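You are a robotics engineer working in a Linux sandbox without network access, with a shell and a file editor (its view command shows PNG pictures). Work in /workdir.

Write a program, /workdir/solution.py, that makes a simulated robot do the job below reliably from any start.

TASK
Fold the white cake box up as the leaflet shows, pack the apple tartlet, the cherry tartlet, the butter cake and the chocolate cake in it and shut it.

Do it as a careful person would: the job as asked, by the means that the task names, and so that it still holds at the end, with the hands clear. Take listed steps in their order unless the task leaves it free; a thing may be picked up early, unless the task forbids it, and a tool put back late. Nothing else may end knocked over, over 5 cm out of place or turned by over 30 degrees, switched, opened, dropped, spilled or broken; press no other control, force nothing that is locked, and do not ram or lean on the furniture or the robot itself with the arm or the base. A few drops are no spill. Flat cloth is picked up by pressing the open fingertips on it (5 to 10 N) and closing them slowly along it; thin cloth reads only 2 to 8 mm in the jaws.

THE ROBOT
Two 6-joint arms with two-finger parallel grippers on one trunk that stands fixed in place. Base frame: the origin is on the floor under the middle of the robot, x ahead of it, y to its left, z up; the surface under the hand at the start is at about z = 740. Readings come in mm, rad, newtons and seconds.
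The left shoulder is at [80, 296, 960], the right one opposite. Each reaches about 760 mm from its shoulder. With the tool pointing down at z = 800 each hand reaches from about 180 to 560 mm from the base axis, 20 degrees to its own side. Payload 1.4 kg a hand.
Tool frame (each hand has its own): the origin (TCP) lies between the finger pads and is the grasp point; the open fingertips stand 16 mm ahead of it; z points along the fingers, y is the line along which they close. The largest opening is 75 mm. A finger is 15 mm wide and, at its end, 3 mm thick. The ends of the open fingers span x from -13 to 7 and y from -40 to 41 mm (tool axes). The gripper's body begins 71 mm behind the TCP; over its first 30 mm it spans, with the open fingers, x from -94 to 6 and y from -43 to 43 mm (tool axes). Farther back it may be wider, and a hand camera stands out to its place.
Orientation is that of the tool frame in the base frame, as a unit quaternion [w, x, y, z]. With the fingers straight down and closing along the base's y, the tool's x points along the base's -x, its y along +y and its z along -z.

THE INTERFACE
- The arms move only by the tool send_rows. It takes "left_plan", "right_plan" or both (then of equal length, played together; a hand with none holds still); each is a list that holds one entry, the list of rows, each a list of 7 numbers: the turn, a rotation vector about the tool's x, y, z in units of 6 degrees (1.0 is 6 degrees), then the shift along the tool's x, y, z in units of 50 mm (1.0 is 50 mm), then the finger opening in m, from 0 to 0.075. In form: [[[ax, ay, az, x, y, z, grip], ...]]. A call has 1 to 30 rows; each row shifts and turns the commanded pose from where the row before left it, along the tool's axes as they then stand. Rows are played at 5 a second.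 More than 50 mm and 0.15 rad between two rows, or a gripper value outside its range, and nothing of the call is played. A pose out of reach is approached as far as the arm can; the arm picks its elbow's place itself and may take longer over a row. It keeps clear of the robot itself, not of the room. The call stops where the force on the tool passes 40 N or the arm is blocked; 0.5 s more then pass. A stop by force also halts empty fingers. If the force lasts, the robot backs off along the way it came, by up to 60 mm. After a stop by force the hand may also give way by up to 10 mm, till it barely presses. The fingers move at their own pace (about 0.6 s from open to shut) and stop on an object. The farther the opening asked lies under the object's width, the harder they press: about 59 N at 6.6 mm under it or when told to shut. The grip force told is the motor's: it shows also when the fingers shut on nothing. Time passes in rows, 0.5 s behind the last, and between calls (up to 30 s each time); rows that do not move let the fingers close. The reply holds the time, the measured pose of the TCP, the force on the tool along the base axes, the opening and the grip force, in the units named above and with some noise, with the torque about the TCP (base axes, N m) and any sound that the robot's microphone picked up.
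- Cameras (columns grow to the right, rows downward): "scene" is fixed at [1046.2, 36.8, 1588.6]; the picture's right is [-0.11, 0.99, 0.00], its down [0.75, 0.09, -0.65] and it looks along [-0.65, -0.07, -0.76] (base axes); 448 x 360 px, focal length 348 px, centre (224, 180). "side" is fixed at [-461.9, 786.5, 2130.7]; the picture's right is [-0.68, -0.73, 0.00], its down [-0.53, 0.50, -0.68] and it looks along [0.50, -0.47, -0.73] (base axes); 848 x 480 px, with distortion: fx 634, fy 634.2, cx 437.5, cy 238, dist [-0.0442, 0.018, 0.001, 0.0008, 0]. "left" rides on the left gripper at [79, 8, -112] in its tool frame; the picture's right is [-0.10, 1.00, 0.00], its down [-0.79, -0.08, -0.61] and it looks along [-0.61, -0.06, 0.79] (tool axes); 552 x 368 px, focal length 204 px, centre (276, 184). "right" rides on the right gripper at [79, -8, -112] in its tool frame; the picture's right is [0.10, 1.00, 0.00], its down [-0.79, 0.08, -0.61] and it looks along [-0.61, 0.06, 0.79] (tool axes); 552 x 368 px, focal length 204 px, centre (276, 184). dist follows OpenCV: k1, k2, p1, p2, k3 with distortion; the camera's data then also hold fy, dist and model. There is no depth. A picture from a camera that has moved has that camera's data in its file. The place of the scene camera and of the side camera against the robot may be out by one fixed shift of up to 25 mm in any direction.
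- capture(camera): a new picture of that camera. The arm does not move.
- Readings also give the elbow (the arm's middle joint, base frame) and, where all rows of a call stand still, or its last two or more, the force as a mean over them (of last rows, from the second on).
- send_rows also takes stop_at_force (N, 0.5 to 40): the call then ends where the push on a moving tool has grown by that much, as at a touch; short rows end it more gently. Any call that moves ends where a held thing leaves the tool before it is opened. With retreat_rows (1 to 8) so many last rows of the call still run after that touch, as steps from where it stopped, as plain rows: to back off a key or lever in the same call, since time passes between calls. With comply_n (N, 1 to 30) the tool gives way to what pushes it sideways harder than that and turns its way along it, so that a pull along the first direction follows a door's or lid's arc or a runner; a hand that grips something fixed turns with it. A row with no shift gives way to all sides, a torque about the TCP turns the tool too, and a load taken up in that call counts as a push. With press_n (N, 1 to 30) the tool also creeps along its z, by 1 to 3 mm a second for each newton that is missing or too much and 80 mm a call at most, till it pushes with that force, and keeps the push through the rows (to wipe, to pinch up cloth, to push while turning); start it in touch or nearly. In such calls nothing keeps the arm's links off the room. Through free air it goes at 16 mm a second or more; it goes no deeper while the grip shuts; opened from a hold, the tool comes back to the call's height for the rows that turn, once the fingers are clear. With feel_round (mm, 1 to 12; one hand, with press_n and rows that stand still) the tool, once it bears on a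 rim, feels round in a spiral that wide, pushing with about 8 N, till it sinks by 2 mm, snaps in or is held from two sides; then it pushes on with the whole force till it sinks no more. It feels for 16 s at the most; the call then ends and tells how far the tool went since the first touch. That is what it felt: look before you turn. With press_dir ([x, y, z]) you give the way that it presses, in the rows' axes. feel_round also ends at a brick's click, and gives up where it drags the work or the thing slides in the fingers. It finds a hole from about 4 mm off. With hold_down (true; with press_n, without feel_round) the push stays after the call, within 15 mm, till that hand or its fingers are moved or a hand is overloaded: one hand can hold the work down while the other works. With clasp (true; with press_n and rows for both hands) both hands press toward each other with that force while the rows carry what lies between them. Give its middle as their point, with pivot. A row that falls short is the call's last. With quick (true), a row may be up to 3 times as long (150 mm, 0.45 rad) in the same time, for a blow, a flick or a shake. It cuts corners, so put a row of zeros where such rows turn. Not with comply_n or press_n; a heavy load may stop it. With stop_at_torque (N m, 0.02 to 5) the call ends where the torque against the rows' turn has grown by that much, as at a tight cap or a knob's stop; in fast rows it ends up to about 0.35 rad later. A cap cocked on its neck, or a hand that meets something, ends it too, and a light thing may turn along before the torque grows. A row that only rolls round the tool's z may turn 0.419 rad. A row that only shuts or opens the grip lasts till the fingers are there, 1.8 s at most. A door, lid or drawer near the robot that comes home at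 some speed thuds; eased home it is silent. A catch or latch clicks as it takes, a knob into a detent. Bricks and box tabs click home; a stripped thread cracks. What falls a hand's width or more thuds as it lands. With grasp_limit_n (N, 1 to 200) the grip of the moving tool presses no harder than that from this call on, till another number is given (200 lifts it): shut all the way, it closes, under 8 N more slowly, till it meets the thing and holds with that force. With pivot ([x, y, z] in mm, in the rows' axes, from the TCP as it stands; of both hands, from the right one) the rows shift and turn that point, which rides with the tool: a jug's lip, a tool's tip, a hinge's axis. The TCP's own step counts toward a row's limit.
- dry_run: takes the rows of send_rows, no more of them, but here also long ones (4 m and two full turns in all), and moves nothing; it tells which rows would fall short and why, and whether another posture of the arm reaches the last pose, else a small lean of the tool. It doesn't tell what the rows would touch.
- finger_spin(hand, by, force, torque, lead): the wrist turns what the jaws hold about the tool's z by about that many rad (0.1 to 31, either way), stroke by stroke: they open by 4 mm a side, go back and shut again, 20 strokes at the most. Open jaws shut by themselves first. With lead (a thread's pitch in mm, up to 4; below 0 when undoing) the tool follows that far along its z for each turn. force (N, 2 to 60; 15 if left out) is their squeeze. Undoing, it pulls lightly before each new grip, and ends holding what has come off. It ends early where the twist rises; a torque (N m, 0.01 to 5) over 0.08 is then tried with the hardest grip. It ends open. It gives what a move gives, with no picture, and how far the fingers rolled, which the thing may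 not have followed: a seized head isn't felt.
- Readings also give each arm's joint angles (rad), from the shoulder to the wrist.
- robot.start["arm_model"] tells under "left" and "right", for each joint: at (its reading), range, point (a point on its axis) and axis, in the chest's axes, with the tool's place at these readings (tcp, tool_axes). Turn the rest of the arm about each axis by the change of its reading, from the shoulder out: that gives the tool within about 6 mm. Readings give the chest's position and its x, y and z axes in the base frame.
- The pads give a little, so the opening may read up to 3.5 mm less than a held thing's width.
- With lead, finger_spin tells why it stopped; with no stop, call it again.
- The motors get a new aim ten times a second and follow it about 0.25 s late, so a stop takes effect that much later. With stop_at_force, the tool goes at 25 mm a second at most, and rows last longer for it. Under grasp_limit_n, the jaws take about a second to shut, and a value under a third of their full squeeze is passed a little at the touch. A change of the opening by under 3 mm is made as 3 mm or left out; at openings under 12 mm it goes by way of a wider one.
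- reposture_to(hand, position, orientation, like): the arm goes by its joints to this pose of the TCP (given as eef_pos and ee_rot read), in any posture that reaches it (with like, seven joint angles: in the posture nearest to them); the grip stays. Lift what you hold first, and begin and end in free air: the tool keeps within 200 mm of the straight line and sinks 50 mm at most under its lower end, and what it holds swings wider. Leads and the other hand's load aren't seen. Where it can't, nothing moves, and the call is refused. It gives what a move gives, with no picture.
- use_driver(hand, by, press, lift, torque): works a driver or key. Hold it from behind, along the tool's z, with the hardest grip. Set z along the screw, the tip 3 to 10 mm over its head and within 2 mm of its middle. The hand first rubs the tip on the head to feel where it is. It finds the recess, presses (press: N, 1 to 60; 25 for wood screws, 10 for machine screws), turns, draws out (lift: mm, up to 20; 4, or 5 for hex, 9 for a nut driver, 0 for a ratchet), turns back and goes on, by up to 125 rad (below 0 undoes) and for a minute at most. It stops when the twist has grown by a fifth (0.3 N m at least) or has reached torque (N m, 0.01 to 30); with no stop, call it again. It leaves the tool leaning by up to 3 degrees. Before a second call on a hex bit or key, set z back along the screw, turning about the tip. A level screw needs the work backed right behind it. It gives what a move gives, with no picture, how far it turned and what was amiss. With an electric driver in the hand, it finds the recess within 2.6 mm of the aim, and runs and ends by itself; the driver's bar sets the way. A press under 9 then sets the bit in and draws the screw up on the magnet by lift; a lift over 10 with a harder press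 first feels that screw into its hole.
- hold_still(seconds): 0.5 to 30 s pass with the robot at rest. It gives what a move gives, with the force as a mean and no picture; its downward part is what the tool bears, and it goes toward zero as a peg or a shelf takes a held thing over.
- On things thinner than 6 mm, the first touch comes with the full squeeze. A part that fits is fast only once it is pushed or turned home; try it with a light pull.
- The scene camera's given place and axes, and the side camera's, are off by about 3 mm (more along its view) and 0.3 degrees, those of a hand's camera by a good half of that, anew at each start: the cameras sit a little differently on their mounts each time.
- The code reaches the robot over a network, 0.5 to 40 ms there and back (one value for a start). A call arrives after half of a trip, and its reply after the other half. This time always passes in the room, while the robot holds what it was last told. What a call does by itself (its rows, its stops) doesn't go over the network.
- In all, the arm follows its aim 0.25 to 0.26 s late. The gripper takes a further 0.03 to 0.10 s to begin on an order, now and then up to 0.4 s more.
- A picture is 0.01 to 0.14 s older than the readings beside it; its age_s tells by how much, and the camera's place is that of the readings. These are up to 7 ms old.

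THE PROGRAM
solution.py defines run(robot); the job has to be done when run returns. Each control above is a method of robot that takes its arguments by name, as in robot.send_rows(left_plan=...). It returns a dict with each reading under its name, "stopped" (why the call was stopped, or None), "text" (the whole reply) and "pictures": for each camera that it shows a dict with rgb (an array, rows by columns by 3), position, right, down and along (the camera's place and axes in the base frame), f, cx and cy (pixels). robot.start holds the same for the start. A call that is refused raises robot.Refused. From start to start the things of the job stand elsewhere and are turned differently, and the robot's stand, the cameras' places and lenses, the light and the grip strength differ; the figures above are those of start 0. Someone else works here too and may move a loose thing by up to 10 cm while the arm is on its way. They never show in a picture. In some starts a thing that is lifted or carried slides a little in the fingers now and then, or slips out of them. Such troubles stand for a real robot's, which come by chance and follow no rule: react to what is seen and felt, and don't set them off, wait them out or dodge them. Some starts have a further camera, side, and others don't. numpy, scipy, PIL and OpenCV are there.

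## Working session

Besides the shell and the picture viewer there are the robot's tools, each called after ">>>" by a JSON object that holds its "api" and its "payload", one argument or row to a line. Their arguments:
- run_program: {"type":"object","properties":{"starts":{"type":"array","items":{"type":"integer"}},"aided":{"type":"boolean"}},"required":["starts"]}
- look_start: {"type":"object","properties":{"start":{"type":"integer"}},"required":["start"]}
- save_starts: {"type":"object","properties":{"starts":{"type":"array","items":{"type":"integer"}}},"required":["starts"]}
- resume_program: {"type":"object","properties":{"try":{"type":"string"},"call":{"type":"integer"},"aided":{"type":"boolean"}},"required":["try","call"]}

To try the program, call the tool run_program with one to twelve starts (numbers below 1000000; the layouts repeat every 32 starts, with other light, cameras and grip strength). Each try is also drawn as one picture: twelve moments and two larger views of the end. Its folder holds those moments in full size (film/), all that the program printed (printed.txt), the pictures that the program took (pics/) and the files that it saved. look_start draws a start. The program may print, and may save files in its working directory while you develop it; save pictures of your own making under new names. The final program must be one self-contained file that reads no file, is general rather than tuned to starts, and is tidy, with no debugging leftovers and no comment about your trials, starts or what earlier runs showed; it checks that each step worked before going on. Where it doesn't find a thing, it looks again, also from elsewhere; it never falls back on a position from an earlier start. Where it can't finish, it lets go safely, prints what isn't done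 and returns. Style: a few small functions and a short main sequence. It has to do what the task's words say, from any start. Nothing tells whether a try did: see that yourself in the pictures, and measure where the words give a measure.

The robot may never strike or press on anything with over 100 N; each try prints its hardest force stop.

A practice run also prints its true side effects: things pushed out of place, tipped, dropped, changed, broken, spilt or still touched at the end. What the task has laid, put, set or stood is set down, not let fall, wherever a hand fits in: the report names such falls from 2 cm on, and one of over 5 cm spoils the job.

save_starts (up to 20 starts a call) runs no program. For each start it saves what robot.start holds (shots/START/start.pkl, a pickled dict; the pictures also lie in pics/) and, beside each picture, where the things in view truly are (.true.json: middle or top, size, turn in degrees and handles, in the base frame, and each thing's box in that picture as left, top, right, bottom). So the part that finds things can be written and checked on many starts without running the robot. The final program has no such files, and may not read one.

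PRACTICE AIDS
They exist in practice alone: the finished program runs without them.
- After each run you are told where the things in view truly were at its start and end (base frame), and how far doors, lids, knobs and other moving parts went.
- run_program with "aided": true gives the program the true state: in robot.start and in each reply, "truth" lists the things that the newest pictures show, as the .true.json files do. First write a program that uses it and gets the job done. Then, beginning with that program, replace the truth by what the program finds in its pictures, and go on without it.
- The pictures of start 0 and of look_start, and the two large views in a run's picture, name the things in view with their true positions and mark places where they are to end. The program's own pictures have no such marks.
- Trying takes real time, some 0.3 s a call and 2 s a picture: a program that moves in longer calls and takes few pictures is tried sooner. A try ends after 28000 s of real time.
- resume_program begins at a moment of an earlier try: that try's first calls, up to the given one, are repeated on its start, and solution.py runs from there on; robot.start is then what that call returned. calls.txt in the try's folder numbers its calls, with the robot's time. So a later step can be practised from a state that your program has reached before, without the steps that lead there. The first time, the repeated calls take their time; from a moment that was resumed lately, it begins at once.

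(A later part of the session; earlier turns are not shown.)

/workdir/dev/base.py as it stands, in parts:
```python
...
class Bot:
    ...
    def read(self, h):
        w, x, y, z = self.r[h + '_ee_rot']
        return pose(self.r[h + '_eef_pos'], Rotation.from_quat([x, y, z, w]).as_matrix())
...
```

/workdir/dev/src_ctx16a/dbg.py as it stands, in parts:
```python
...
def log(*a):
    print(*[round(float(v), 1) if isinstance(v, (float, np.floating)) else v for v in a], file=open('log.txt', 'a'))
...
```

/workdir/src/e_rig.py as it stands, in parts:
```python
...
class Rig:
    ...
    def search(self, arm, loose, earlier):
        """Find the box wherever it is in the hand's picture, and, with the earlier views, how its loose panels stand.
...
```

```bash
cd /workdir; tools/V 066_start1411 024 191 210 | grep -v "^ at \|^ felt" | head -90
```

```text
plan pry up the right side ('left', 0.0) ('right', (1.0))
 look27 179 182 277 [-1.9 10.5 8.5 0.1 -0 0.2] 
 look31 121 123 162 [0.2 0.2 -0.8 0.2 0 -0.3] 
 34 edge off [48.1 0.2 15.9] [0.8 -10 -2.3] F [-0.3 0.4 -0.4] w 44.9 0.0 | [408 -87 742 -67 0.] 
 36 top off [36 -6 1.5] [-0.4 -7.6 -2.8] F [-2.9 -0.2 -0.5] w 44.9 0.0 | [408 -87 742 -67 0.] 
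 40 pried off [-0.6 -2.3 -1 ] [-0.7 -0.1 -0.1] F [1.1 -0.5 -0.9] w 44.9 0.1 | [408 -87 742 -67 0.] 
 inspect left 42.6
 look43 142 143 146 [-2 1.3 2.9 -0 0.2 0 ] rs:0~1/0 
TROUBLE only 0.1
STEP pry right side 102.1
plan pry up the right side ('left', 0.0) ('right', (0.0))
 look47 159 161 272 [4.3 1.5 -0.1 0.1 -0 0.3] 
 look51 120 123 157 [-1.2 0.3 -0.7 0.1 -0 -0.2] 
 54 edge off [4.3 -3.8 2.4] [-0.5 -1.3 -0.2] F [-7.6 -0.8 1.8] w 45.6 3.2 | [408 -87 742 -67 0.] 
 56 top off [-2.4 -3.9 -8.8] [-1.2 0.3 0.1] F [-9 -1.3 2.9] w 45.6 3.4 | [415 -104 794 -67 37.] bac=11.2 fro=3.7 ls=7.7 rs=37.1
 60 pried off [-2.2 -0.8 0.1] [-0.3 0.1 -0.2] F [-0.7 -0.8 -1.8] w 44.9 0.0 | [408 -88 742 -67 0.] rs=11.8
 inspect left 35.2
 look63 183 190 195 [-2 1.4 1.5 0.3 -0.3 0.2] rs:11~1/12 
STEP pry left side 154.3
plan pry up the left side ('right', 0.0) ('left', (4.5))
 look65 205 215 318 [3.1 0.1 1.5 0.1 0.1 0.1] 
 look69 162 165 271 [-0.2 1.3 1.2 0.3 0.4 -0.1] 
 72 edge off [-4.3 -2.3 1.4] [-0.3 0.8 -0.5] F [5.7 -1.2 3.4] w 45.9 2.8 | [407 -88 741 -67 0.] rs=11.8
 74 top off [-3.1 -2.6 -8.5] [-1.4 1 -0.3] F [4.4 -0.6 0.5] w 45.6 1.6 | [401 -74 790 -68 34.] bac=9.9 fro=2.0 ls=33.8 rs=40.3
 78 pried off [-2.4 -3.6 -1.6] [-0.7 0.5 -0 ] F [0.6 -0.3 -1.1] w 45.6 0.0 | [406 -86 742 -67 0.] ls=10.7 rs=18.9
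 inspect right 33.9
 look81 149 155 290 [-0.1 -0.9 -0.2 0.1 -0.1 0.2] rs:17~3/19 ls:9~2/11 
STEP bend right side 191.1
plan bend the right side ('right', 12.5) ('left', (5.5))
 look85 166 178 265 [1.5 2.1 1.7 -0 0.1 0 ] rs:17~1/19 
 look89 192 199 230 [-1.3 0.8 0.5 -0.2 -0 -0.4] 
 92 edge off [-2.8 -2 1.9] [0.4 0.5 -0 ] F [3.8 -0.4 0.9] w 45.2 1.4 | [406 -86 741 -67 0.] ls=10.7 rs=21.8
 98 bent 6.7 off [5.1 -11.9 0.3] [-1.7 -0.2 -1.1] F [8.4 -8.7 20.2] w 44.9 0.0 | [399 -83 741 -71 0.] ls=10.7 rbe=-23.0 rfe=-23.0 rs=145.3
 103 set off [0.4 -1.5 0.1] [-0.2 -0 -0.2] F [0.1 -0.3 -1.5] w 44.9 0.2 | [399 -83 742 -71 0.] ls=10.7 rbe=-35.0 rfe=-34.9 rs=91.6
 inspect left 31.1
 look106 122 133 160 [-2 2.6 7.2 0.3 4 -0.8] rs:16~1/92 rfe:5~3/-35 rbe:67~3/-35 BELIED
 look106 128 143 149 [13.3 -0.7 -2.2 -0.2 -4.3 1 ] rs:97~1/92 rfe:66~3/-35 rbe:-35~1/-35 
STEP bend left side 248.1
plan bend the left side ('left', 2.0) ('right', (0.0))
 look111 165 174 265 [5 0.3 0.5 -0.1 -0.5 0.3] rfe:66~3/-35 
 look115 92 94 155 [0.5 0.8 -0.9 0.4 0 -0.1] rfe:66~3/-35 
 118 edge off [2.7 -1.5 3.6] [-0.1 -0.7 0 ] F [-4.8 0.1 1.5] w 44.9 1.5 | [399 -83 741 -71 0.] ls=13.4 rbe=-35.0 rfe=-34.9 rs=91.6
 124 bent 8.7 off [-2.6 -1.7 6 ] [0.2 0.6 0.3] F [-4.4 -1.9 12.7] w 44.5 0.1 | [399 -83 741 -71 0.] lbe=-17.1 lfe=-17.1 ls=142.8 rbe=-35.0 rfe=-34.9 rs=91.6
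 129 set off [-2.6 -0.2 -1.5] [-0 0.2 0.1] F [0.4 -0.3 -0.8] w 44.5 0.1 | [399 -83 742 -71 0.] lbe=-11.3 lfe=-11.3 ls=85.6 rbe=-34.9 rfe=-34.9 rs=91.6
 inspect right 28.3
 look132 108 115 227 [-1.3 -0 1.3 0 0.1 0 ] ls:87~1/86 rfe:66~3/-35 lfe:-11~1/-11 lbe:-6~8/-11 
STEP tuck right front ear 314.2
plan fold the right front ear ('right', (1.2)) ('left', (1.0))
 look137 141 151 205 [-0.3 0.2 -1.6 0 0.1 -0 ] rfe:66~3/0 lbe:-12~1/-11 
 look141 168 184 259 [2.3 0.7 1.4 0 -0 -0.1] rfe:66~3/-35 
 144 pinched off [0.2 -1.7 -1 ] [0.2 0.1 -0.2] F [0 -0.9 0.7] w 0.0 40.3 | [399 -83 742 -71 0.] lbe=-11.3 lfe=-11.3 rfe=-34.9 rs=91.6
TROUBLE missed the right front ear
 look152 229 266 346 [1.6 0.1 0.9 -0 -0.3 0.2] rfe:66~8/-35 
 look154 158 158 158 [-1 -0.7 -0.9 0.1 0.1 -0.1] rfe:66~8/-35 
 look159 299 305 382 [0.1 0.7 2.3 -0.1 0.3 -0.1] rfe:69~3/-35 
 look161 178 184 249 [0.7 -1.3 -1.4 0 -0.3 -0.2] rfe:69~3/-35 
survey [394.6 -83 -71.3] [399 -83 742 -71 0.] low 2 tall 2
STEP tuck right front ear 395.9
plan fold the right front ear ('right', (1.2)) ('left', (3.1))
 look166 121 132 380 [0.1 0.5 1.6 -0.4 -0.1 0.2] rfe:69~3/-35 
 look170 164 179 268 [0.5 -0.2 1 -0.1 -0.1 0.2] rfe:69~3/-35 
 173 pinched off [0 -0.3 -0.7] [-0.2 0.1 -0.1] F [-0 -0.4 0.4] w 0.0 40.2 | [399 -83 742 -71 0.] lbe=-11.3 rfe=-34.9 rs=91.6
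TROUBLE missed the right front ear
 look180 236 268 346 [0.2 1.5 2 -0.1 -0.4 0.3] rfe:69~8/-35 
 look182 220 223 303 [1.7 0.1 -0.3 0.1 0.1 -0 ] rfe:69~8/-35 
 look187 286 291 358 [-1.3 0.6 2.2 -0.1 0.1 -0.1] rfe:69~3/-35 
 look189 163 165 212 [0.1 -1.2 -1.7 0 -0.1 -0.1] rfe:69~3/-35 
survey [394.4 -82.6 -70.8] [398 -82 742 -70 0.] low 2 tall 2
STEP tuck right front ear 466.2
```

```bash
cd /workdir; tools/V 066_start1323 091 200 190 | head -75
```

```text
plan bend the left side ('left', 3.0) ('right', (7.4))
 look96 130 136 175 [-0.1 -1.6 -1.9 0.3 0.1 -0.1] rs:91~1/86 
 look101 131 133 236 [0.6 0.6 -1.4 -0.1 0.1 -0.4] rs:92~1/86 
 felt -3.1
 104 edge off [5.5 -0.2 2.7] [-0.5 -1.1 0.1] F [-4.5 1.6 1.5] w 45.2 1.3 | [443 72 741 -97 0.] ls=15.4 rfe=-12.2 rs=85.9
 at 56.0 force 4.3 lag -0.5
 at 88.0 force 4.3 lag -0.8
 at 112.0 force 4.3 lag 0.3
 at 132.0 force 4.5 lag 0.6
 at 156.0 force 6.4 lag -3.3
 110 bent 4.4 off [-11.2 3.6 -16.5] [0.6 2.3 -0.2] F [-4.8 2.5 4.9] w 45.2 0.6 | [448 57 742 -105 0.] ls=64.3 rbe=-12.2 rfe=-12.2 rs=85.9
 115 set off [-3 2 -3.1] [-0.2 0.6 -0.1] F [-0.5 -1.1 -1 ] w 44.8 0.1 | [448 57 742 -105 0.] ls=35.7 rbe=-12.2 rfe=-12.2 rs=85.8
 inspect right 24.2
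 look119 61 84 179 [-3.3 -0 1.6 -0.3 4.6 -1.8] rs:92~1/86 ls:18~1/36 lfe:-26~2/0 lbe:-6~3/0 BELIED
 look119 100 118 151 [5.4 4.3 10.1 0.1 -2 0.6] rs:92~1/86 ls:73~1/36 lfe:-2~2/0 lbe:30~7/0 
TROUBLE only 72.9
STEP bend left side 288.3
plan bend the left side ('left', 12.5) ('right', (5.8))
 look122 166 181 293 [4.1 -1.6 -0.6 0 0.3 0 ] rs:91~1/86 ls:73~1/36 lbe:30~7/0 BELIED
 look126 95 100 239 [-0.2 0.8 1.2 -0.3 -0.2 0.2] rs:92~1/86 ls:73~1/36 lbe:29~3/0 
 felt 2.3
 129 edge off [3.5 -2.6 -0.4] [-0.5 -1 -0.7] F [-0.1 0.5 -0.6] w 44.8 0.0 | [448 57 741 -105 0.] ls=13.2 rbe=-12.2 rfe=-12.2 rs=85.8
 at 88.0 force 4.3 lag -1.7
 at 112.0 force 4.3 lag -4.1
 at 132.0 force 3.8 lag -5.0
 at 156.0 force 6.4 lag -5.2
 134 bent 3.8 off [6.3 -33.3 -17 ] [-7 -1.4 -2.3] F [-3.1 -5.6 13.2] w 44.8 0.0 | [448 57 741 -106 0.] ls=13.2 rbe=-12.2 rfe=-12.2 rs=85.8
 139 set off [-1.5 1.6 1 ] [0.2 0.1 -0 ] F [0.9 0.8 -0.8] w 44.8 0.1 | [447 56 742 -106 0.] ls=13.2 rbe=-12.2 rfe=-12.2 rs=85.8
 inspect right 28.4
 look142 159 162 171 [0.7 -1.2 -0.6 0.2 0.1 -0.1] rs:92~1/86 ls:13~1/13 lfe:1~1/0 lbe:2~2/0 
TROUBLE only 13.2
STEP bend left side 334.6
plan bend the left side ('left', 1.0) ('right', (6.8))
 look144 161 171 284 [2.2 1.4 2.3 0.1 0.2 -0.3] rs:92~1/86 
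 look149 120 127 268 [-0.8 -0.7 -0.6 0.3 -0.2 -0.1] rs:92~1/86 
 felt -3.3
 152 edge off [6.8 0.1 4.7] [-0.4 -1.6 0.3] F [-4.2 3.5 0.6] w 45.2 1.7 | [447 56 741 -106 0.] ls=20.1 rfe=-12.2 rs=85.8
 at 56.0 force 4.3 lag -1.1
 at 88.0 force 4.3 lag -0.8
 at 112.0 force 4.3 lag 0.5
 at 132.0 force 4.6 lag 0.2
 at 156.0 force 6.4 lag -3.2
 158 bent 4.5 off [-12 2.9 -16.8] [0.6 2.2 -0.6] F [-5.5 3.5 5.6] w 45.2 0.1 | [448 39 742 -113 0.] ls=64.1 rbe=-12.2 rfe=-12.2 rs=85.7
 163 set off [-3.5 0.2 -3.8] [-0.3 0.6 -0.1] F [1.5 -0.3 -1 ] w 44.8 0.0 | [449 38 742 -113 0.] ls=34.7 rbe=-12.2 rfe=-12.2 rs=85.7
 inspect left 21.5
 look167 102 111 344 [-12.9 -11.4 -7.3 0.1 4.5 -5.7] rs:91~1/86 ls:40~2/35 lfe:1~2/0 lbe:-4~8/0 
TROUBLE only 39.7
STEP bend left side 392.1
plan bend the left side ('left', 9.5) ('right', (5.7))
 look171 206 211 271 [0.5 2.1 4.5 -0 0.3 -0.2] rs:91~1/86 lbe:-2~2/0 
 look175 136 144 243 [1.4 0.8 -0.6 -0 0.2 -0 ] rs:91~1/86 
 felt -1.7
 178 edge off [-0.3 -0.5 -0.4] [-0.2 -0.3 -0.2] F [-2.1 1.6 -0.3] w 45.2 0.5 | [449 38 741 -113 0.] ls=37.3 rbe=-12.2 rfe=-12.2 rs=85.7
 at 56.0 force 4.3 lag -0.1
 at 88.0 force 4.3 lag -0.1
 at 112.0 force 4.3 lag -0.4
 at 132.0 force 4.1 lag -0.2
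 at 156.0 force 6.4 lag 1.3
 184 bent 7.2 off [-4.7 -5 3.9] [-1 0.1 0.1] F [-3 -2.3 13.5] w 44.8 0.1 | [445 35 741 -111 0.] lbe=-13.4 lfe=-13.4 ls=141.3 rbe=-12.2 rs=85.7
 189 set off [-1.3 -0.4 -0.3] [-0 -0.1 0.1] F [0.6 0.3 0.1] w 44.8 0.1 | [444 35 742 -112 0.] lbe=-7.8 lfe=-7.8 ls=84.3 rbe=-12.2 rfe=-12.2 rs=85.7
 inspect right 29.1
 look192 135 141 156 [-0 1.5 4.4 0.2 -1.3 0.4] rs:91~1/86 ls:90~1/84 lfe:-6~1/-8 lbe:-8~1/-8 
STEP tuck right front ear 448.2
plan fold the right front ear ('right', (6.2)) ('left', (1.8))
 look196 221 237 274 [0 2 2.5 0.2 -0.1 0.4] rs:90~1/86 
 look200 109 116 157 [-0.3 -1.6 -1.8 0.2 0.1 -0.1] rs:90~1/86 ls:88~1/84 
 203 pinched off [-1.5 0.6 0.4] [0 0.1 -0.2] F [2.1 0.3 -0.2] w 2.3 49.6 | [443 34 742 -112 0.] lfe=-7.8 ls=84.3 rbe=-12.2 rfe=17.4 rs=90.3
 205 bent off [1.4 1.1 -0.6] [0.1 -0.5 0.3] F [-1 0 1.3] w 2.3 49.8 | [442 33 742 -112 0.] lbe=-7.8 lfe=-7.8 ls=84.3 rbe=-12.2 rfe=149.6 rs=90.3
 211 folded off [0.6 -1.3 -1.1] [-0.2 -0.3 0.1] F [-1.8 1 -0.8] w 34.2 0.0 | [442 33 742 -112 0.] lfe=-7.8 ls=84.3 rbe=-12.2 rfe=88.1 rs=86.3
 look212 206 222 308 [-3.3 0.9 2.7 -0 0.8 -0.5] rs:90~2/86 ls:89~1/84 
STEP tuck right back ear 496.3
plan fold the right back ear ('right', (1.2)) ('left', (0.0))
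 look215 135 151 214 [-0.8 1 0.9 0 -0.2 0.5] rs:90~2/86 ls:89~1/84 
 look220 167 171 203 [-0.2 -0.5 -1.8 -0.1 -0.3 0.2] 
 223 pinched off [-0.3 -0.1 0.9] [0.2 -0 -0.4] F [1.3 -1.3 0.3] w 2.3 49.9 | [442 33 742 -112 0.] lfe=-7.8 rbe=-2.5 rfe=88.1 rs=90.0
```

```bash
cd /workdir; cat > tools/bends.py <<'EOF'
import sys,glob,re
for n in sys.argv[1:]:
  for d in sorted(glob.glob(f'/workdir/runs/{n}_*'), key=lambda d:int(d.split('start')[1])):
    L=open(d+'/log.txt').read().splitlines(); cur=None
    for l in L:
        if l.startswith('STEP'): cur=None
        if l.startswith('plan bend the'): cur=dict(p=re.sub(r'np.float64|[\'(),]','',l[14:]))
        if cur is None: continue
        if l.strip().startswith('felt'): cur['felt']=l.split()[1]
        m=re.search(r'(edge|bent [\d.]+|set) off \[([^]]*)\].*oF \[([^]]*)\] \| \[([^]]*)\](.*)',l)
        if m:
            k=m[1].split()[0]; cur[k]=[[float(x) for x in m[i].split()] for i in (2,3,4)]
            nm=''.join(w[0] for w in cur['p'].split()[:2]); a=re.search(r'\b'+nm+r'=([-\d.]+)',m[5]); cur[k+'a']=a and float(a[1])
            if k=='set':
                e,b=cur['edge'],cur['bent']
                if 'side' in cur['p'] or '-w' in sys.argv: print(d.split('/')[-1][:3],d.split('start')[1].ljust(5),cur['p'].ljust(32),'felt',cur.get('felt'),'off',e[0][0],e[0][2],'hold',e[1][2],b[1][2],'a',cur['edgea'],cur['benta'],cur['seta'],'slid',round(((e[2][0]-b[2][0])**2+(e[2][1]-b[2][1])**2)**.5),round(b[2][3]-e[2][3]),'at',[int(x) for x in e[2][:2]+e[2][3:4]])
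EOF
python3 tools/bends.py 066 059 | awk '{print}' | cut -c1-150
```

```text
066 1153  right side right 7.5 left 7.5    felt -1.4 off -1.5 1.7 hold 21.3 20.4 a 14.3 143.3 86.4 slid 1 -1 at [427, -17, -68]
066 1153  left side left 4.8 right 2.9     felt -1.1 off 3.4 1.6 hold 24.5 26.1 a 11.2 141.3 84.3 slid 3 -1 at [427, -16, -69]
066 1190  right side right 4.8 left 1.2    felt -2.4 off -4.2 1.6 hold 24.0 25.5 a 18.6 139.2 82.7 slid 6 3 at [405, -21, -102]
066 1190  left side left 1.0 right 1.0     felt -3.6 off 3.9 1.8 hold 25.9 25.7 a 10.4 139.8 83.1 slid 1 0 at [410, -17, -99]
066 1224  right side right 1.0 left 1.0    felt -3.7 off -5.2 1.6 hold 24.4 25.0 a 18.2 138.5 82.2 slid 3 2 at [395, -1, -84]
066 1224  left side left 4.8 right 1.0     felt -3.8 off 2.6 1.3 hold 27.7 25.5 a 13.1 140.5 83.4 slid 4 -2 at [397, 2, -82]
066 1257  right side right 3.8 left 7.0    felt 0.1 off -13.3 3.2 hold 20.7 21.1 a 32.1 69.6 40.2 slid 8 4 at [405, -30, -47]
066 1257  right side right 3.8 left 6.9    felt 2.5 off -6.6 -2.6 hold 20.6 20.1 a 14.0 14.0 14.0 slid 0 0 at [403, -22, -43]
066 1257  right side right 3.8 left 6.8    felt 0.2 off -9.4 3.5 hold 21.9 21.3 a 25.5 137.6 81.5 slid 3 1 at [403, -22, -43]
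066 1257  left side left 4.8 right 1.0     felt -0.6 off 1.3 3.5 hold 27.3 26.9 a 11.9 144.4 86.4 slid 1 -1 at [403, -19, -42]
066 1290  right side right 0.0 left 1.0    felt -0.3 off -3.2 4.1 hold 26.2 25.7 a 14.6 143.3 86.0 slid 0 0 at [389, 61, -112]
066 1290  left side left 3.0 right 4.2     felt -0.6 off 3.8 2.3 hold 23.1 22.3 a 12.7 138.2 82.2 slid 4 -3 at [389, 61, -112]
066 1323  right side right 7.5 left 6.5    felt -1.8 off -2.5 2.6 hold 20.3 20.3 a 9.2 143.0 85.9 slid 2 -1 at [445, 70, -97]
066 1323  left side left 3.0 right 7.4     felt -3.1 off 5.5 2.7 hold 19.2 17.7 a 15.4 64.3 35.7 slid 16 -8 at [443, 72, -97]
066 1323  left side left 12.5 right 5.8    felt 2.3 off 3.5 -0.4 hold 20.3 20.6 a 13.2 13.2 13.2 slid 0 -1 at [448, 57, -105]
066 1323  left side left 1.0 right 6.8     felt -3.3 off 6.8 4.7 hold 18.7 20.3 a 20.1 64.1 34.7 slid 17 -7 at [447, 56, -106]
066 1323  left side left 9.5 right 5.7     felt -1.7 off -0.3 -0.4 hold 21.9 21.1 a 37.3 141.3 84.3 slid 5 2 at [449, 38, -113]
066 1356  right side right 12.5 left 5.6   felt -3.3 off -1.5 1.2 hold 21.5 22.3 a 19.0 142.9 86.1 slid 3 -2 at [442, -101, -58]
066 1356  left side left 0.0 right 1.0     felt -2.6 off 0.7 4.5 hold 25.3 25.2 a 10.4 142.2 85.0 slid 1 0 at [439, -99, -60]
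066 1389  right side right 9.5 left 5.1    felt -0.9 off -7.5 -0.2 hold 24.0 23.5 a 30.8 138.4 82.1 slid 6 -3 at [461, 5, -60]
066 1389  left side left 3.0 right 1.3     felt -1.2 off 2.6 2.0 hold 25.3 24.6 a 11.6 140.3 83.6 slid 4 -3 at [455, 7, -63]
066 1411  right side right 12.5 left 5.5   felt -1.4 off -2.8 1.9 hold 21.8 23.9 a 21.8 145.3 91.6 slid 8 -4 at [406, -86, -67]
066 1411  left side left 2.0 right 0.0     felt -0.9 off 2.7 3.6 hold 24.7 26.5 a 13.4 142.8 85.6 slid 0 0 at [399, -83, -71]
066 1447  right side right 14.5 left 6.6   felt -0.2 off 12.5 0.0 hold 20.5 20.6 a 10.0 147.9 90.2 slid 4 0 at [456, -92, -99]
066 1447  left side left 10.5 right 6.1    felt -1.0 off 2.1 2.0 hold 22.0 21.5 a 14.2 144.4 87.3 slid 1 1 at [458, -89, -99]
066 1493  right side left 2.0 right 1.2    felt -1.8 off -3.0 2.8 hold 26.4 26.2 a 16.0 139.3 82.5 slid 1 -1 at [450, 62, 76]
066 1493  left side right 2.0 left 5.3     felt -0.2 off 2.6 1.7 hold 23.3 23.1 a 13.2 139.5 83.0 slid 2 2 at [450, 61, 75]
066 1522  right side right 0.0 left 6.4    felt -2.1 off -2.8 1.9 hold 20.8 19.9 a 13.2 141.9 84.2 slid 0 0 at [387, 111, -100]
066 1522  left side left 3.0 right 6.5     felt -1.6 off 3.0 2.2 hold 20.9 19.7 a 11.2 139.5 82.7 slid 4 -1 at [387, 111, -100]
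059 416   right side right 0.0 left 1.0    felt -1.1 off -3.6 5.3 hold 26.2 27.1 a 17.8 142.9 85.5 slid 0 0 at [375, 154, -110]
059 416   left side left 3.0 right 1.0     felt -0.1 off 1.5 1.7 hold 26.1 24.9 a 10.6 142.1 84.6 slid 0 0 at [375, 154, -110]
059 494   right side right 9.5 left 1.2    felt -2.7 off -4.9 3.1 hold 27.2 28.7 a 15.5 141.6 84.8 slid 1 0 at [414, 176, -73]
059 494   left side left 6.8 right 7.2     felt 0.9 off 2.1 0.8 hold 20.0 19.9 a 9.8 140.3 83.3 slid 4 -2 at [414, 176, -73]
059 663   right side right 12.5 left 3.3   felt -1.0 off -1.8 2.3 hold 23.4 23.4 a 19.8 140.5 83.9 slid 6 -3 at [426, 80, -46]
059 663   left side left 4.8 right 1.0     felt -0.6 off 3.6 2.3 hold 25.9 25.8 a 14.4 142.4 84.8 slid 4 -2 at [419, 81, -49]
059 885   right side left 2.0 right 1.5    felt -1.9 off -3.9 2.2 hold 25.5 25.1 a 15.5 140.1 83.6 slid 1 0 at [449, 65, 76]
059 885   left side right 5.8 left 3.0     felt -1.9 off 2.7 2.0 hold 22.3 21.9 a 10.0 140.8 83.9 slid 1 1 at [449, 64, 76]
059 901   right side right 3.8 left 6.8    felt 1.1 off 14.3 0.4 hold 19.9 21.5 a 18.2 144.5 86.8 slid 6 -3 at [397, 21, -110]
059 901   left side left 3.0 right 1.0     felt 0.1 off 1.9 2.7 hold 27.3 26.6 a 10.6 141.1 84.2 slid 1 -1 at [396, 27, -112]
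059 943   right side right 1.0 left 5.6    felt -2.5 off -3.9 1.7 hold 24.0 23.6 a 14.8 141.7 84.2 slid 1 0 at [384, 92, -98]
059 943   left side left 4.8 right 1.0     felt 0.4 off 3.4 2.3 hold 26.2 24.0 a 11.7 140.7 84.1 slid 1 0 at [384, 93, -98]
059 987   right side right 3.0 left 6.4    felt -4.0 off -2.1 1.3 hold 22.5 21.6 a 14.5 140.5 83.8 slid 0 0 at [346, -84, -90]
059 987   left side left 1.0 right 1.0     felt -2.8 off 2.5 1.6 hold 22.4 21.9 a 14.5 141.1 83.7 slid 4 -2 at [342, -87, -90]
059 1021  right side right 0.0 left 6.6    felt 0.8 off -2.5 2.8 hold 22.6 22.3 a 17.0 140.8 84.0 slid 1 1 at [464, -42, -114]
059 1021  left side left 9.5 right 5.9     felt -1.2 off 2.0 1.5 hold 20.6 21.5 a 11.0 144.6 88.4 slid 1 1 at [465, -42, -113]
059 1054  right side right 12.5 left 1.0   felt -0.4 off -5.4 1.9 hold 23.1 24.8 a 19.2 144.6 87.6 slid 2 -1 at [411, 111, -81]
059 1054  left side left 4.8 right 3.0     felt -1.6 off 3.6 1.7 hold 25.1 25.0 a 10.4 139.9 83.5 slid 1 0 at [409, 112, -82]
059 1059  right side right 12.5 left 5.4   felt -0.5 off -5.2 2.1 hold 21.9 21.8 a 17.0 145.0 90.4 slid 4 -2 at [407, -88, -68]
059 1092  right side left 4.0 right 0.0    felt -3.6 off -5.1 1.0 hold 27.1 28.0 a 14.6 140.4 83.8 slid 0 -1 at [470, 68, 95]
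059 1092  left side right 11.5 left 1.0    felt -1.4 off 4.8 1.6 hold 28.1 28.1 a 16.6 147.2 92.9 slid 1 0 at [470, 68, 94]
059 1127  right side right 14.5 left 6.5   felt -1.4 off 13.1 0.1 hold 21.2 22.9 a 11.4 148.0 90.1 slid 3 0 at [456, -91, -99]
059 1127  left side left 6.8 right 1.0     felt -1.1 off 2.5 2.6 hold 26.6 26.5 a 12.1 139.3 83.1 slid 4 -2 at [457, -89, -99]
```

```bash
cd /workdir; grep -n "SAVED" runs/066_start1323/log.txt | tail -14; tools/V 066_start1323 741 924 220 | grep -v "^ more" | cut -c1-220 | head -70
```

```text
239:SAVED 440 at call 440
251:SAVED 461 at call 461
265:SAVED 487 at call 487
282:SAVED 515 at call 515
305:SAVED 550 at call 550
326:SAVED 587 at call 587
351:SAVED 640 at call 640
407:SAVED 741 at call 741
510:SAVED 924 at call 924
575:SAVED 1044 at call 1044
583:SAVED 1058 at call 1058
591:SAVED 1072 at call 1072
600:SAVED 1087 at call 1087
608:SAVED 1101 at call 1101
plan move [395 -22 -40.] [460 0 0.]
 look743 86 104 376 [-1.9 -0.2 0.6 -0 0.3 -0.2] bac:48~1/40 fla:60~8/0 
 746 pinched off [-1.8 -1.1 -0.3] [-0.4 0.1 -0.5] F [-0.3 -0.9 0.6] w 2.3 49.8 | [405 -19 742 -41 0.] bac=39.9 fro=89.4 inn=90.1 lfe=89.6 ls=91.3 rbe=91.6 rfe=89.6 rs=91.2 top=89.1
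 look749 237 256 399 [-14.5 0.8 4.5 -0.2 0.7 -0.1] lbe:93~1/89 bac:47~1/40 fla:60~8/0 
 750 moved off [0.3 1.1 -3.2] [-0.4 0.1 0.2] F [1.8 0.9 -1.1] w 33.8 0.1 | [469 5 741 0 0.] bac=39.7 fro=89.4 inn=90.1 lbe=88.9 lfe=89.6 ls=91.3 rbe=91.6 rfe=89.6 rs=90.8 top=89.1
plan shut the lid ('left', 0.0) ('right', 5.0)
 look752 115 132 210 [1.5 -0.3 0.2 -0 0.3 0 ] lbe:93~1/89 fla:60~8/0 
 754 holding off [-1.7 0 -5.4] [-1.1 0.5 -0.2] F [-2 0.1 11 ] w 0.0 38.5 | [469 5 741 0 0.] bac=39.7 fro=89.4 inn=90.1 lbe=88.9 lfe=89.6 ls=91.3 rbe=91.6 rfe=89.6 rs=90.8 top=89.1
 762 over off [1.9 -7 5.8] [-1.9 0.1 0.4] F [-1.4 0.2 2.7] w 74.9 0.4 | [469 5 741 0 0.] bac=90.5 fla=60.1 fro=89.4 inn=90.1 lbe=90.1 lfe=89.6 lid=54.6 rbe=91.6 rfe=89.6 top=89.1
 764 cupped off [0 0.1 0.9] [0.2 0.7 0.7] F [0.8 0.3 2.1] w 60.4 0.1 | [469 5 741 0 0.] bac=90.5 fla=60.1 fro=89.4 inn=90.1 lbe=90.1 lfe=89.6 lid=55.8 rbe=91.6 rfe=89.6 top=89.1
 look768 253 255 277 [3.5 -0 1.4 -0.2 -0.3 0.5] rw:108~1/95 lw:104~1/92 fla:57~2/60 lid:56~1/55 
 look770 250 251 275 [0.7 -1.1 0.9 -0.2 -0.2 0.1] rw:107~1/95 lw:103~1/92 fla:57~2/60 lid:57~1/56 
 772 touch 0.5 off [-1.5 1.2 -0.4] [-0.3 0.1 -0 ] F [0.8 0.1 0.8] w 0.0 38.3 | [469 3 741 0 0.] bac=90.5 fla=60.1 fro=89.4 inn=90.1 lbe=90.1 lw=91.5 lid=55.7 rbe=91.6 rw=94.7 top=89.1
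 774 flap [0 0 0.] [0 0 0.] bac:89.1 fla:61.1 lid:57.9 off [-1.5 1.6 0.1] [-0.3 0.1 -0 ] F [0.3 0.3 1.2] w 0.0 37.8 | [469 2 741 0 0.] bac=90.5 fla=61.8 fro=89.4 inn=90.1 lbe=90.1 lw=91.5 lid=56.0 rbe=91.6 rw=94.7 top=89
 776 flap [0 -0.2 -0 ] [0 -0 -0.] bac:88.7 fla:67.0 lid:59.0 off [-2.6 0.6 -1.9] [-0.5 0.6 -0.1] F [-1.3 -0.6 0.1] w 0.0 38.2 | [469 3 741 0 0.] bac=90.5 fla=68.0 fro=89.4 inn=90.1 lbe=90.1 lw=91.5 lid=57.6 rbe=91.6 rw=9
 778 flap [0 -0.3 0.2] [0 0 0.1] bac:88.2 fla:72.8 lid:60.1 off [-2.4 0 -2 ] [-0.5 0.7 -0.2] F [-0.5 -1.4 1.9] w 0.0 38.0 | [469 3 741 0 0.] bac=90.5 fla=72.0 fro=89.4 inn=90.1 lbe=90.1 lw=91.5 lid=58.6 rbe=91.6 rw=94.7 
 780 flap [0 -0.3 0.5] [0 0.1 0.2] bac:87.8 fla:78.7 lid:61.2 off [-2.2 0.9 -0.8] [-0.5 0.5 -0 ] F [0.3 -1.3 1.8] w 0.0 38.1 | [469 3 741 0 0.] bac=90.0 fla=78.3 fro=89.4 inn=90.1 lbe=90.1 lw=91.5 lid=59.1 rbe=91.6 rw=94
 782 flap [0 -0.4 0.6] [0 0.1 0.2] bac:87.4 fla:84.5 lid:62.3 off [-2.3 1.2 -1.5] [-0.4 0.6 -0.1] F [1.7 -1.3 1.8] w 0.0 38.3 | [469 3 741 0 0.] bac=89.1 fla=84.9 fro=89.4 inn=90.1 lbe=90.1 lfe=89.6 lw=91.5 lid=61.0 rbe=
 784 flap [0 -0.5 0.7] [0 0.1 0.1] bac:87.0 fla:90.4 lid:63.4 off [-2.2 2.8 -0 ] [-0.2 0.3 0 ] F [-0.5 -3.2 2.2] w 0.0 38.6 | [469 3 741 0 0.] bac=88.3 fla=92.0 fro=89.4 inn=90.1 lbe=90.1 lfe=89.6 lw=91.5 lid=61.8 rbe=91
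 786 flap [0 -0.9 0.7] [0 0 0.] bac:86.6 fla:96.2 lid:64.5 off [-2.7 3 -2.1] [-0.1 0.6 -0 ] F [-2.6 -2.8 0.7] w 0.0 37.7 | [469 3 741 0 0.] bac=87.8 fla=99.7 fro=89.4 inn=90.1 lbe=90.1 lfe=89.6 lid=62.8 rbe=91.6 rfe=89.6
 788 flap [0 -1.2 1 ] [0 -0 -0.1] bac:86.1 fla:102.1 lid:65.6 off [-4.4 4.2 -1 ] [-0.1 0.7 0.2] F [-0.8 -4 0.8] w 0.0 38.3 | [469 3 741 0 0.] bac=87.7 fla=107.0 fro=89.4 inn=90.1 lbe=90.1 lfe=89.6 lid=63.4 rbe=91.6 rfe=8
 790 flap [0 -1.7 1.1] [0 -0 -0.1] bac:86.0 fla:104.0 lid:69.8 off [-1 6.4 3.4] [0.3 -0.2 0.2] F [0.9 -2.6 1 ] w 0.0 37.7 | [469 3 741 0 0.] bac=87.8 fla=112.3 fro=89.4 inn=90.1 lbe=90.1 lfe=89.6 lid=65.0 rbe=91.6 rfe=89
 792 flap [0 -2.5 0.7] [0 -0.2 -0.4] bac:86.0 fla:104.0 lid:75.4 off [-2.3 4.6 1.1] [0.2 0.2 0.4] F [0.4 -3.3 0 ] w 0.0 38.6 | [469 2 741 0 0.] bac=87.6 fla=111.5 fro=89.4 inn=90.1 lbe=90.1 lfe=89.6 lid=71.9 rbe=91.6 rfe
 794 flap [0 -3 0.6] [0 -0.2 -0.5] bac:86.0 fla:104.0 lid:79.2 off [-2.1 3.4 0 ] [0.2 0.3 0.3] F [1 -1.5 0.3] w 0.0 38.3 | [469 2 741 0 0.] bac=87.8 fla=110.4 fro=89.4 inn=90.1 lbe=90.1 lfe=89.6 lid=75.8 rbe=91.6 rfe=89.
 796 flap [0 -3.4 0.6] [0 -0.2 -0.4] bac:86.0 fla:104.0 lid:83.0 off [-2.3 3.4 5.2] [0.1 0.2 0.3] F [-0.9 -2.1 1.8] w 0.0 38.5 | [469 2 741 0 0.] bac=87.7 fla=110.4 fro=89.4 inn=90.1 lbe=90.1 lfe=89.6 lid=77.4 rbe=91.6 r
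 look797 105 119 167 [-2.2 1.9 -1.5 0.1 0.2 -0 ] fla:105~8/110 lid:79~1/77 
 799 flap [0 -2.7 -0.1] [0 -0.2 -0.4] bac:86.0 fla:104.0 lid:83.0 off [-3 2.1 8.1] [0.3 0.7 0.3] F [-0.4 -4.5 3.3] w 0.0 37.8 | [469 2 741 0 0.] bac=87.7 fla=110.5 fro=89.4 inn=90.1 lbe=90.1 lfe=89.6 lid=77.4 rbe=91.6 rf
 look800 101 115 171 [-0.9 1.1 -1 0.1 0.1 -0 ] fla:105~8/110 lid:78~1/77 
 802 flap [0 -2 -0.8] [0 -0.2 -0.5] bac:86.0 fla:104.0 lid:83.0 off [-2.9 1.5 7.4] [0.2 0.7 0.4] F [-1.2 -4.2 3.2] w 0.0 38.4 | [469 2 741 0 0.] bac=87.6 fla=110.6 fro=89.4 inn=90.1 lbe=90.1 lfe=89.6 lid=77.5 rbe=91.6 rf
 look803 98 115 163 [-0.7 0.7 -1.1 0.1 0.1 0 ] fla:105~8/111 lid:79~1/78 
 805 flap [0 -1.3 -1.5] [0 -0.2 -0.5] bac:86.0 fla:104.0 lid:83.0 off [-3.8 2.3 7.2] [0.2 0.9 0.2] F [-2.9 -4.9 3.6] w 0.0 37.8 | [469 2 741 0 0.] bac=87.6 fla=112.2 fro=89.5 inn=90.1 lbe=90.1 lfe=89.6 lid=77.6 rbe=91.6 
 look806 106 117 172 [0.2 1.1 -1.4 0.1 0.1 0.1] fla:105~8/112 lid:79~1/78 
 808 flap [0 -0.6 -2.2] [0 -0.2 -0.5] bac:86.0 fla:104.0 lid:83.0 off [-2.5 6.5 4.3] [0.5 0.2 0.5] F [-1.9 -4.1 2.1] w 0.0 38.3 | [469 3 741 0 0.] bac=86.0 fla=117.8 fro=89.4 inn=90.1 lbe=90.0 lfe=89.6 lid=80.1 rbe=89.6 
 look809 106 129 193 [-0.1 0.7 -1 0.1 0 0.3] fla:104~8/118 lid:80~1/80 
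 811 out off [1.4 3.8 5.6] [1 0.1 -0 ] F [1 -0.1 0 ] w 0.0 37.9 | [469 -2 741 0 0.] bac=85.8 fla=91.5 fro=89.4 inn=90.1 lbe=89.4 lfe=89.6 lid=79.2 rbe=89.4 rfe=89.6 top=89.0
 look812 103 112 138 [2.5 -6.3 -1.8 0.1 0.1 -0.1] lbe:93~1/89 fla:73~1/92 lid:80~1/79 
 look815 256 265 294 [0.9 -1.2 1.2 -0.2 -0.1 -0.3] lbe:93~1/89 rw:107~1/95 lw:103~1/91 fla:67~1/68 lid:64~1/67 
 look817 261 268 296 [-0.2 0.4 1.2 -0.1 -0.1 -0.1] lbe:93~1/89 rw:107~1/95 lw:103~1/91 fla:66~1/68 lid:63~1/67 
 819 touch -0.5 off [0.2 0.4 -0.2] [-0.3 0.4 -0.1] F [-0.5 -0.5 0.8] w 0.0 37.9 | [469 -2 741 0 0.] bac=85.5 fla=67.8 fro=89.4 inn=90.1 lbe=89.4 lw=91.4 lid=66.6 rbe=89.4 rw=94.6 top=89.0
 821 flap [0 0 0.] [0 0 0.] bac:88.7 fla:69.5 lid:63.5 off [-1 0.5 -0.1] [-0.3 0.4 -0.1] F [0.1 -0.6 1.2] w 0.0 38.3 | [469 -2 741 0 0.] bac=85.2 fla=68.5 fro=89.4 inn=90.1 lbe=89.4 lw=91.4 lid=66.1 rbe=89.4 rfe=89.6 top
 823 flap [0 -0.1 0 ] [0 -0 -0.1] bac:88.3 fla:75.3 lid:63.9 off [-1.3 0.9 -1.2] [-0.3 0.4 -0.3] F [-1.9 -0.6 1.5] w 0.0 37.9 | [469 -2 741 0 0.] bac=84.6 fla=75.1 fro=89.4 inn=90.1 lbe=89.4 lw=91.4 lid=66.7 rbe=89.4 rfe
 825 flap [0 -0.2 0.2] [0 -0 -0.1] bac:87.8 fla:81.0 lid:64.3 off [-1.6 0.8 -4 ] [-0.4 0.6 -0.2] F [-0 -1.9 0.3] w 0.0 38.3 | [469 -2 741 0 0.] bac=84.1 fla=81.5 fro=89.4 inn=90.1 lbe=89.4 lfe=89.6 lid=68.2 rbe=89.4 rfe=
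 827 flap [0 -0.3 0.6] [0 -0 -0.1] bac:87.4 fla:86.8 lid:64.8 off [-1.9 2.3 -2.2] [-0.3 0.5 -0.2] F [-0 -1.1 1.9] w 0.0 38.3 | [469 -2 741 0 0.] bac=83.6 fla=87.8 fro=89.4 inn=90.1 lbe=89.4 lfe=89.6 lid=67.9 rbe=89.3 rfe
 829 flap [0 -0.6 0.8] [0 -0 -0.1] bac:86.9 fla:92.5 lid:65.2 off [-1.6 2.8 -0.7] [-0.2 0.4 -0.1] F [-0.8 -2.2 1.5] w 0.0 38.1 | [469 -2 741 0 0.] bac=83.5 fla=93.1 fro=89.4 inn=90.1 lbe=89.4 lfe=89.6 lid=67.4 rbe=89.3 r
 831 flap [0 -0.9 0.9] [0 -0 -0.1] bac:86.5 fla:98.3 lid:65.6 off [-3 3.6 -0.1] [0.2 0.4 0.2] F [-0.9 -2 1 ] w 0.0 38.6 | [469 -2 741 0 0.] bac=83.4 fla=100.9 fro=89.4 inn=90.1 lbe=89.3 lfe=89.6 lid=67.4 rbe=89.3 rfe=89.
 833 flap [0 -1.3 0.9] [0 -0 -0.] bac:86.2 fla:102.1 lid:65.9 off [-1.8 3.5 -0.3] [0.2 0.2 0.2] F [-2.5 -3.2 0.5] w 0.0 38.2 | [469 -2 741 0 0.] bac=83.4 fla=104.4 fro=89.4 inn=90.1 lbe=89.3 lfe=89.6 lid=67.4 rbe=89.3 rf
 835 flap [0 -1.7 0.9] [0 -0 -0.] bac:86.0 fla:104.0 lid:67.9 off [-0.1 5.5 3.1] [0.5 -0.2 0.2] F [0.8 -2.2 0.2] w 0.0 37.7 | [469 -2 741 0 0.] bac=83.0 fla=106.3 fro=89.4 inn=90.1 lbe=89.3 lfe=89.6 lid=65.8 rbe=89.2 rfe
 837 flap [0 -2.4 0.6] [0 -0.2 -0.4] bac:86.0 fla:104.0 lid:71.7 off [-1.9 6 2.6] [0.3 0.2 0.2] F [1.4 -1.9 0.8] w 0.0 38.0 | [469 -2 741 0 0.] bac=83.6 fla=109.5 fro=89.4 inn=90.1 lbe=89.3 lfe=89.6 lid=68.0 rbe=89.3 rfe
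 839 flap [0 -3.1 0.3] [0 -0.3 -0.8] bac:86.0 fla:104.0 lid:75.4 off [-2.4 4.2 1 ] [0.3 0.6 0.3] F [0.2 -1.5 0.5] w 0.0 37.8 | [469 -2 741 0 0.] bac=84.6 fla=109.5 fro=89.4 inn=90.1 lbe=89.4 lfe=89.6 lid=72.2 rbe=89.3 rf
 841 flap [0 -3.6 0.2] [0 -0.4 -0.8] bac:86.0 fla:104.0 lid:79.2 off [-2.2 2 1.3] [0.2 0.4 0.2] F [0.6 -1.2 0.5] w 0.0 37.9 | [469 -2 741 0 0.] bac=85.3 fla=107.1 fro=89.4 inn=90.1 lbe=89.4 lfe=89.6 lid=76.3 rbe=89.3 rfe
 843 flap [0 -3.8 0 ] [0 -0.3 -0.6] bac:86.0 fla:104.0 lid:83.0 off [-2.1 1.2 5.6] [0.3 0.5 0.2] F [-0.3 -1.6 2.7] w 0.0 38.4 | [469 -2 741 0 0.] bac=85.6 fla=106.6 fro=89.4 inn=90.1 lbe=89.4 lfe=89.6 lid=78.1 rbe=89.4 r
 look844 112 122 168 [-1.2 2.2 -1.2 0.1 0.1 0.2] lbe:93~1/89 fla:105~8/107 lid:77~1/78 
 846 flap [0 -3.1 -0.7] [0 -0.3 -0.7] bac:86.0 fla:104.0 lid:83.0 off [-1.9 0.7 8.3] [0.5 0.5 0.1] F [-0.9 -2.5 3.9] w 0.0 38.1 | [469 -2 741 0 0.] bac=85.6 fla=107.0 fro=89.4 inn=90.1 lbe=89.4 lfe=89.6 lid=78.2 rbe=89.4
 look847 103 110 144 [-1.1 2.2 -1.1 0.1 0.1 -0 ] lbe:93~1/89 fla:105~8/107 lid:76~1/78 
 849 flap [0 -2.4 -1.4] [0 -0.3 -0.7] bac:86.0 fla:104.0 lid:83.0 off [-1.6 1.4 5.7] [0.5 0.4 0.1] F [-2.2 -2.9 2 ] w 0.0 38.6 | [469 -2 741 0 0.] bac=85.8 fla=112.2 fro=89.4 inn=90.1 lbe=89.4 lfe=89.6 lid=79.4 rbe=89.4 
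 look850 109 117 158 [0.2 0.6 -1.5 0.1 0.1 0.1] lbe:93~1/89 fla:105~8/112 lid:78~1/79 
 852 flap [0 -1.7 -2.1] [0 -0.3 -0.6] bac:86.0 fla:104.0 lid:83.0 off [-0.6 4.3 5 ] [0.4 -0.1 0.3] F [-0.3 -2.2 3.8] w 0.0 38.6 | [469 -2 741 0 0.] bac=85.9 fla=117.9 fro=89.4 inn=90.1 lbe=89.4 lfe=89.6 lid=80.1 rbe=89.4
 look853 106 110 146 [-0.6 -0 -1.5 0.1 0.1 0 ] lbe:93~1/89 fla:104~8/118 lid:79~1/80 
 855 flap [0 -1 -2.8] [0 -0.3 -0.3] bac:86.0 fla:104.0 lid:83.0 off [-1.9 5.4 4.2] [0.5 0 0.4] F [-3.5 -3.4 3.3] w 0.0 38.1 | [469 -2 741 0 0.] bac=85.9 fla=119.1 fro=89.4 inn=90.1 lbe=89.4 lfe=89.6 lid=80.2 rbe=89.4 rfe
 look856 106 135 184 [0.3 1.1 -1.4 0.1 0.1 0 ] lbe:93~1/89 fla:104~8/119 lid:79~1/80 
 858 out off [-1.4 14.7 8.4] [2.6 0 0.6] F [0.6 3.1 0.4] w 0.0 38.3 | [468 -11 741 0 0.] bac=85.5 fla=107.6 fro=89.3 inn=90.0 lbe=89.4 lfe=89.6 lid=77.3 rbe=89.4 rfe=89.6 top=89.1
 look859 85 93 144 [5.4 -12.8 -3.2 0.1 0.2 -0.2] lbe:93~1/89 fla:47~8/108 lid:74~1/77 BELIED
 look859 129 140 185 [-0.2 5.8 -0.1 0.1 0.1 0.1] lbe:93~1/89 fla:108~3/108 lid:75~1/77 
 look862 241 250 290 [2.4 -0.7 1.7 -0.2 -0.2 -0 ] rw:107~1/94 lw:103~1/91 fla:69~1/70 lid:67~1/66 
 look864 244 251 291 [-0.1 0.4 1.6 -0.2 -0.1 -0.1] rw:107~1/94 lw:103~1/91 fla:68~1/70 lid:65~1/66 
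 866 touch -1.2 off [-0.1 1 -0.2] [-0.5 0.3 0 ] F [0.3 -0 0.4] w 0.0 38.3 | [468 -12 741 0 0.] bac=88.3 fla=69.7 fro=89.4 inn=90.0 lbe=89.5 lw=90.7 lid=65.6 rbe=89.5 rfe=89.6 top=89.1
 868 flap [0 0 0.] [0 0 0.] bac:88.3 fla:72.1 lid:65.4 off [0.2 -0.2 -0.9] [-0.6 0.3 -0.3] F [0.2 -0.4 0.3] w 0.0 38.2 | [468 -12 741 0 0.] bac=86.8 fla=70.1 fro=89.4 inn=90.0 lbe=89.5 lfe=89.6 lid=67.2 rbe=89.5 rfe=89.6
 870 flap [0 0 0.1] [0 0 0.] bac:87.9 fla:78.1 lid:65.5 off [-1.1 0.3 -1.4] [-0.5 0.5 -0.1] F [0.5 -1.7 0.1] w 0.0 37.9 | [468 -12 741 0 0.] bac=85.3 fla=74.5 fro=89.4 inn=90.0 lbe=89.5 lfe=89.6 lid=68.6 rbe=89.5 rfe=89.
 872 flap [0 -0 0.3] [0 -0 -0.1] bac:87.4 fla:84.1 lid:65.6 off [-1.5 0.6 -2 ] [-0.5 0.5 0.1] F [0.3 -1.8 1.4] w 0.0 38.3 | [468 -12 741 0 0.] bac=84.1 fla=79.7 fro=89.4 inn=90.0 lbe=89.5 lfe=89.6 lid=70.0 rbe=89.3 rfe=8
 874 flap [0 -0.1 0.5] [0 -0 -0.] bac:87.0 fla:90.0 lid:65.7 off [-1.9 1.6 -1.9] [-0.4 0.4 -0 ] F [-1.3 -2.3 1.5] w 0.0 38.2 | [468 -12 741 0 0.] bac=84.0 fla=87.5 fro=89.4 inn=90.0 lbe=89.4 lfe=89.6 lid=69.6 rbe=89.3 rf
```

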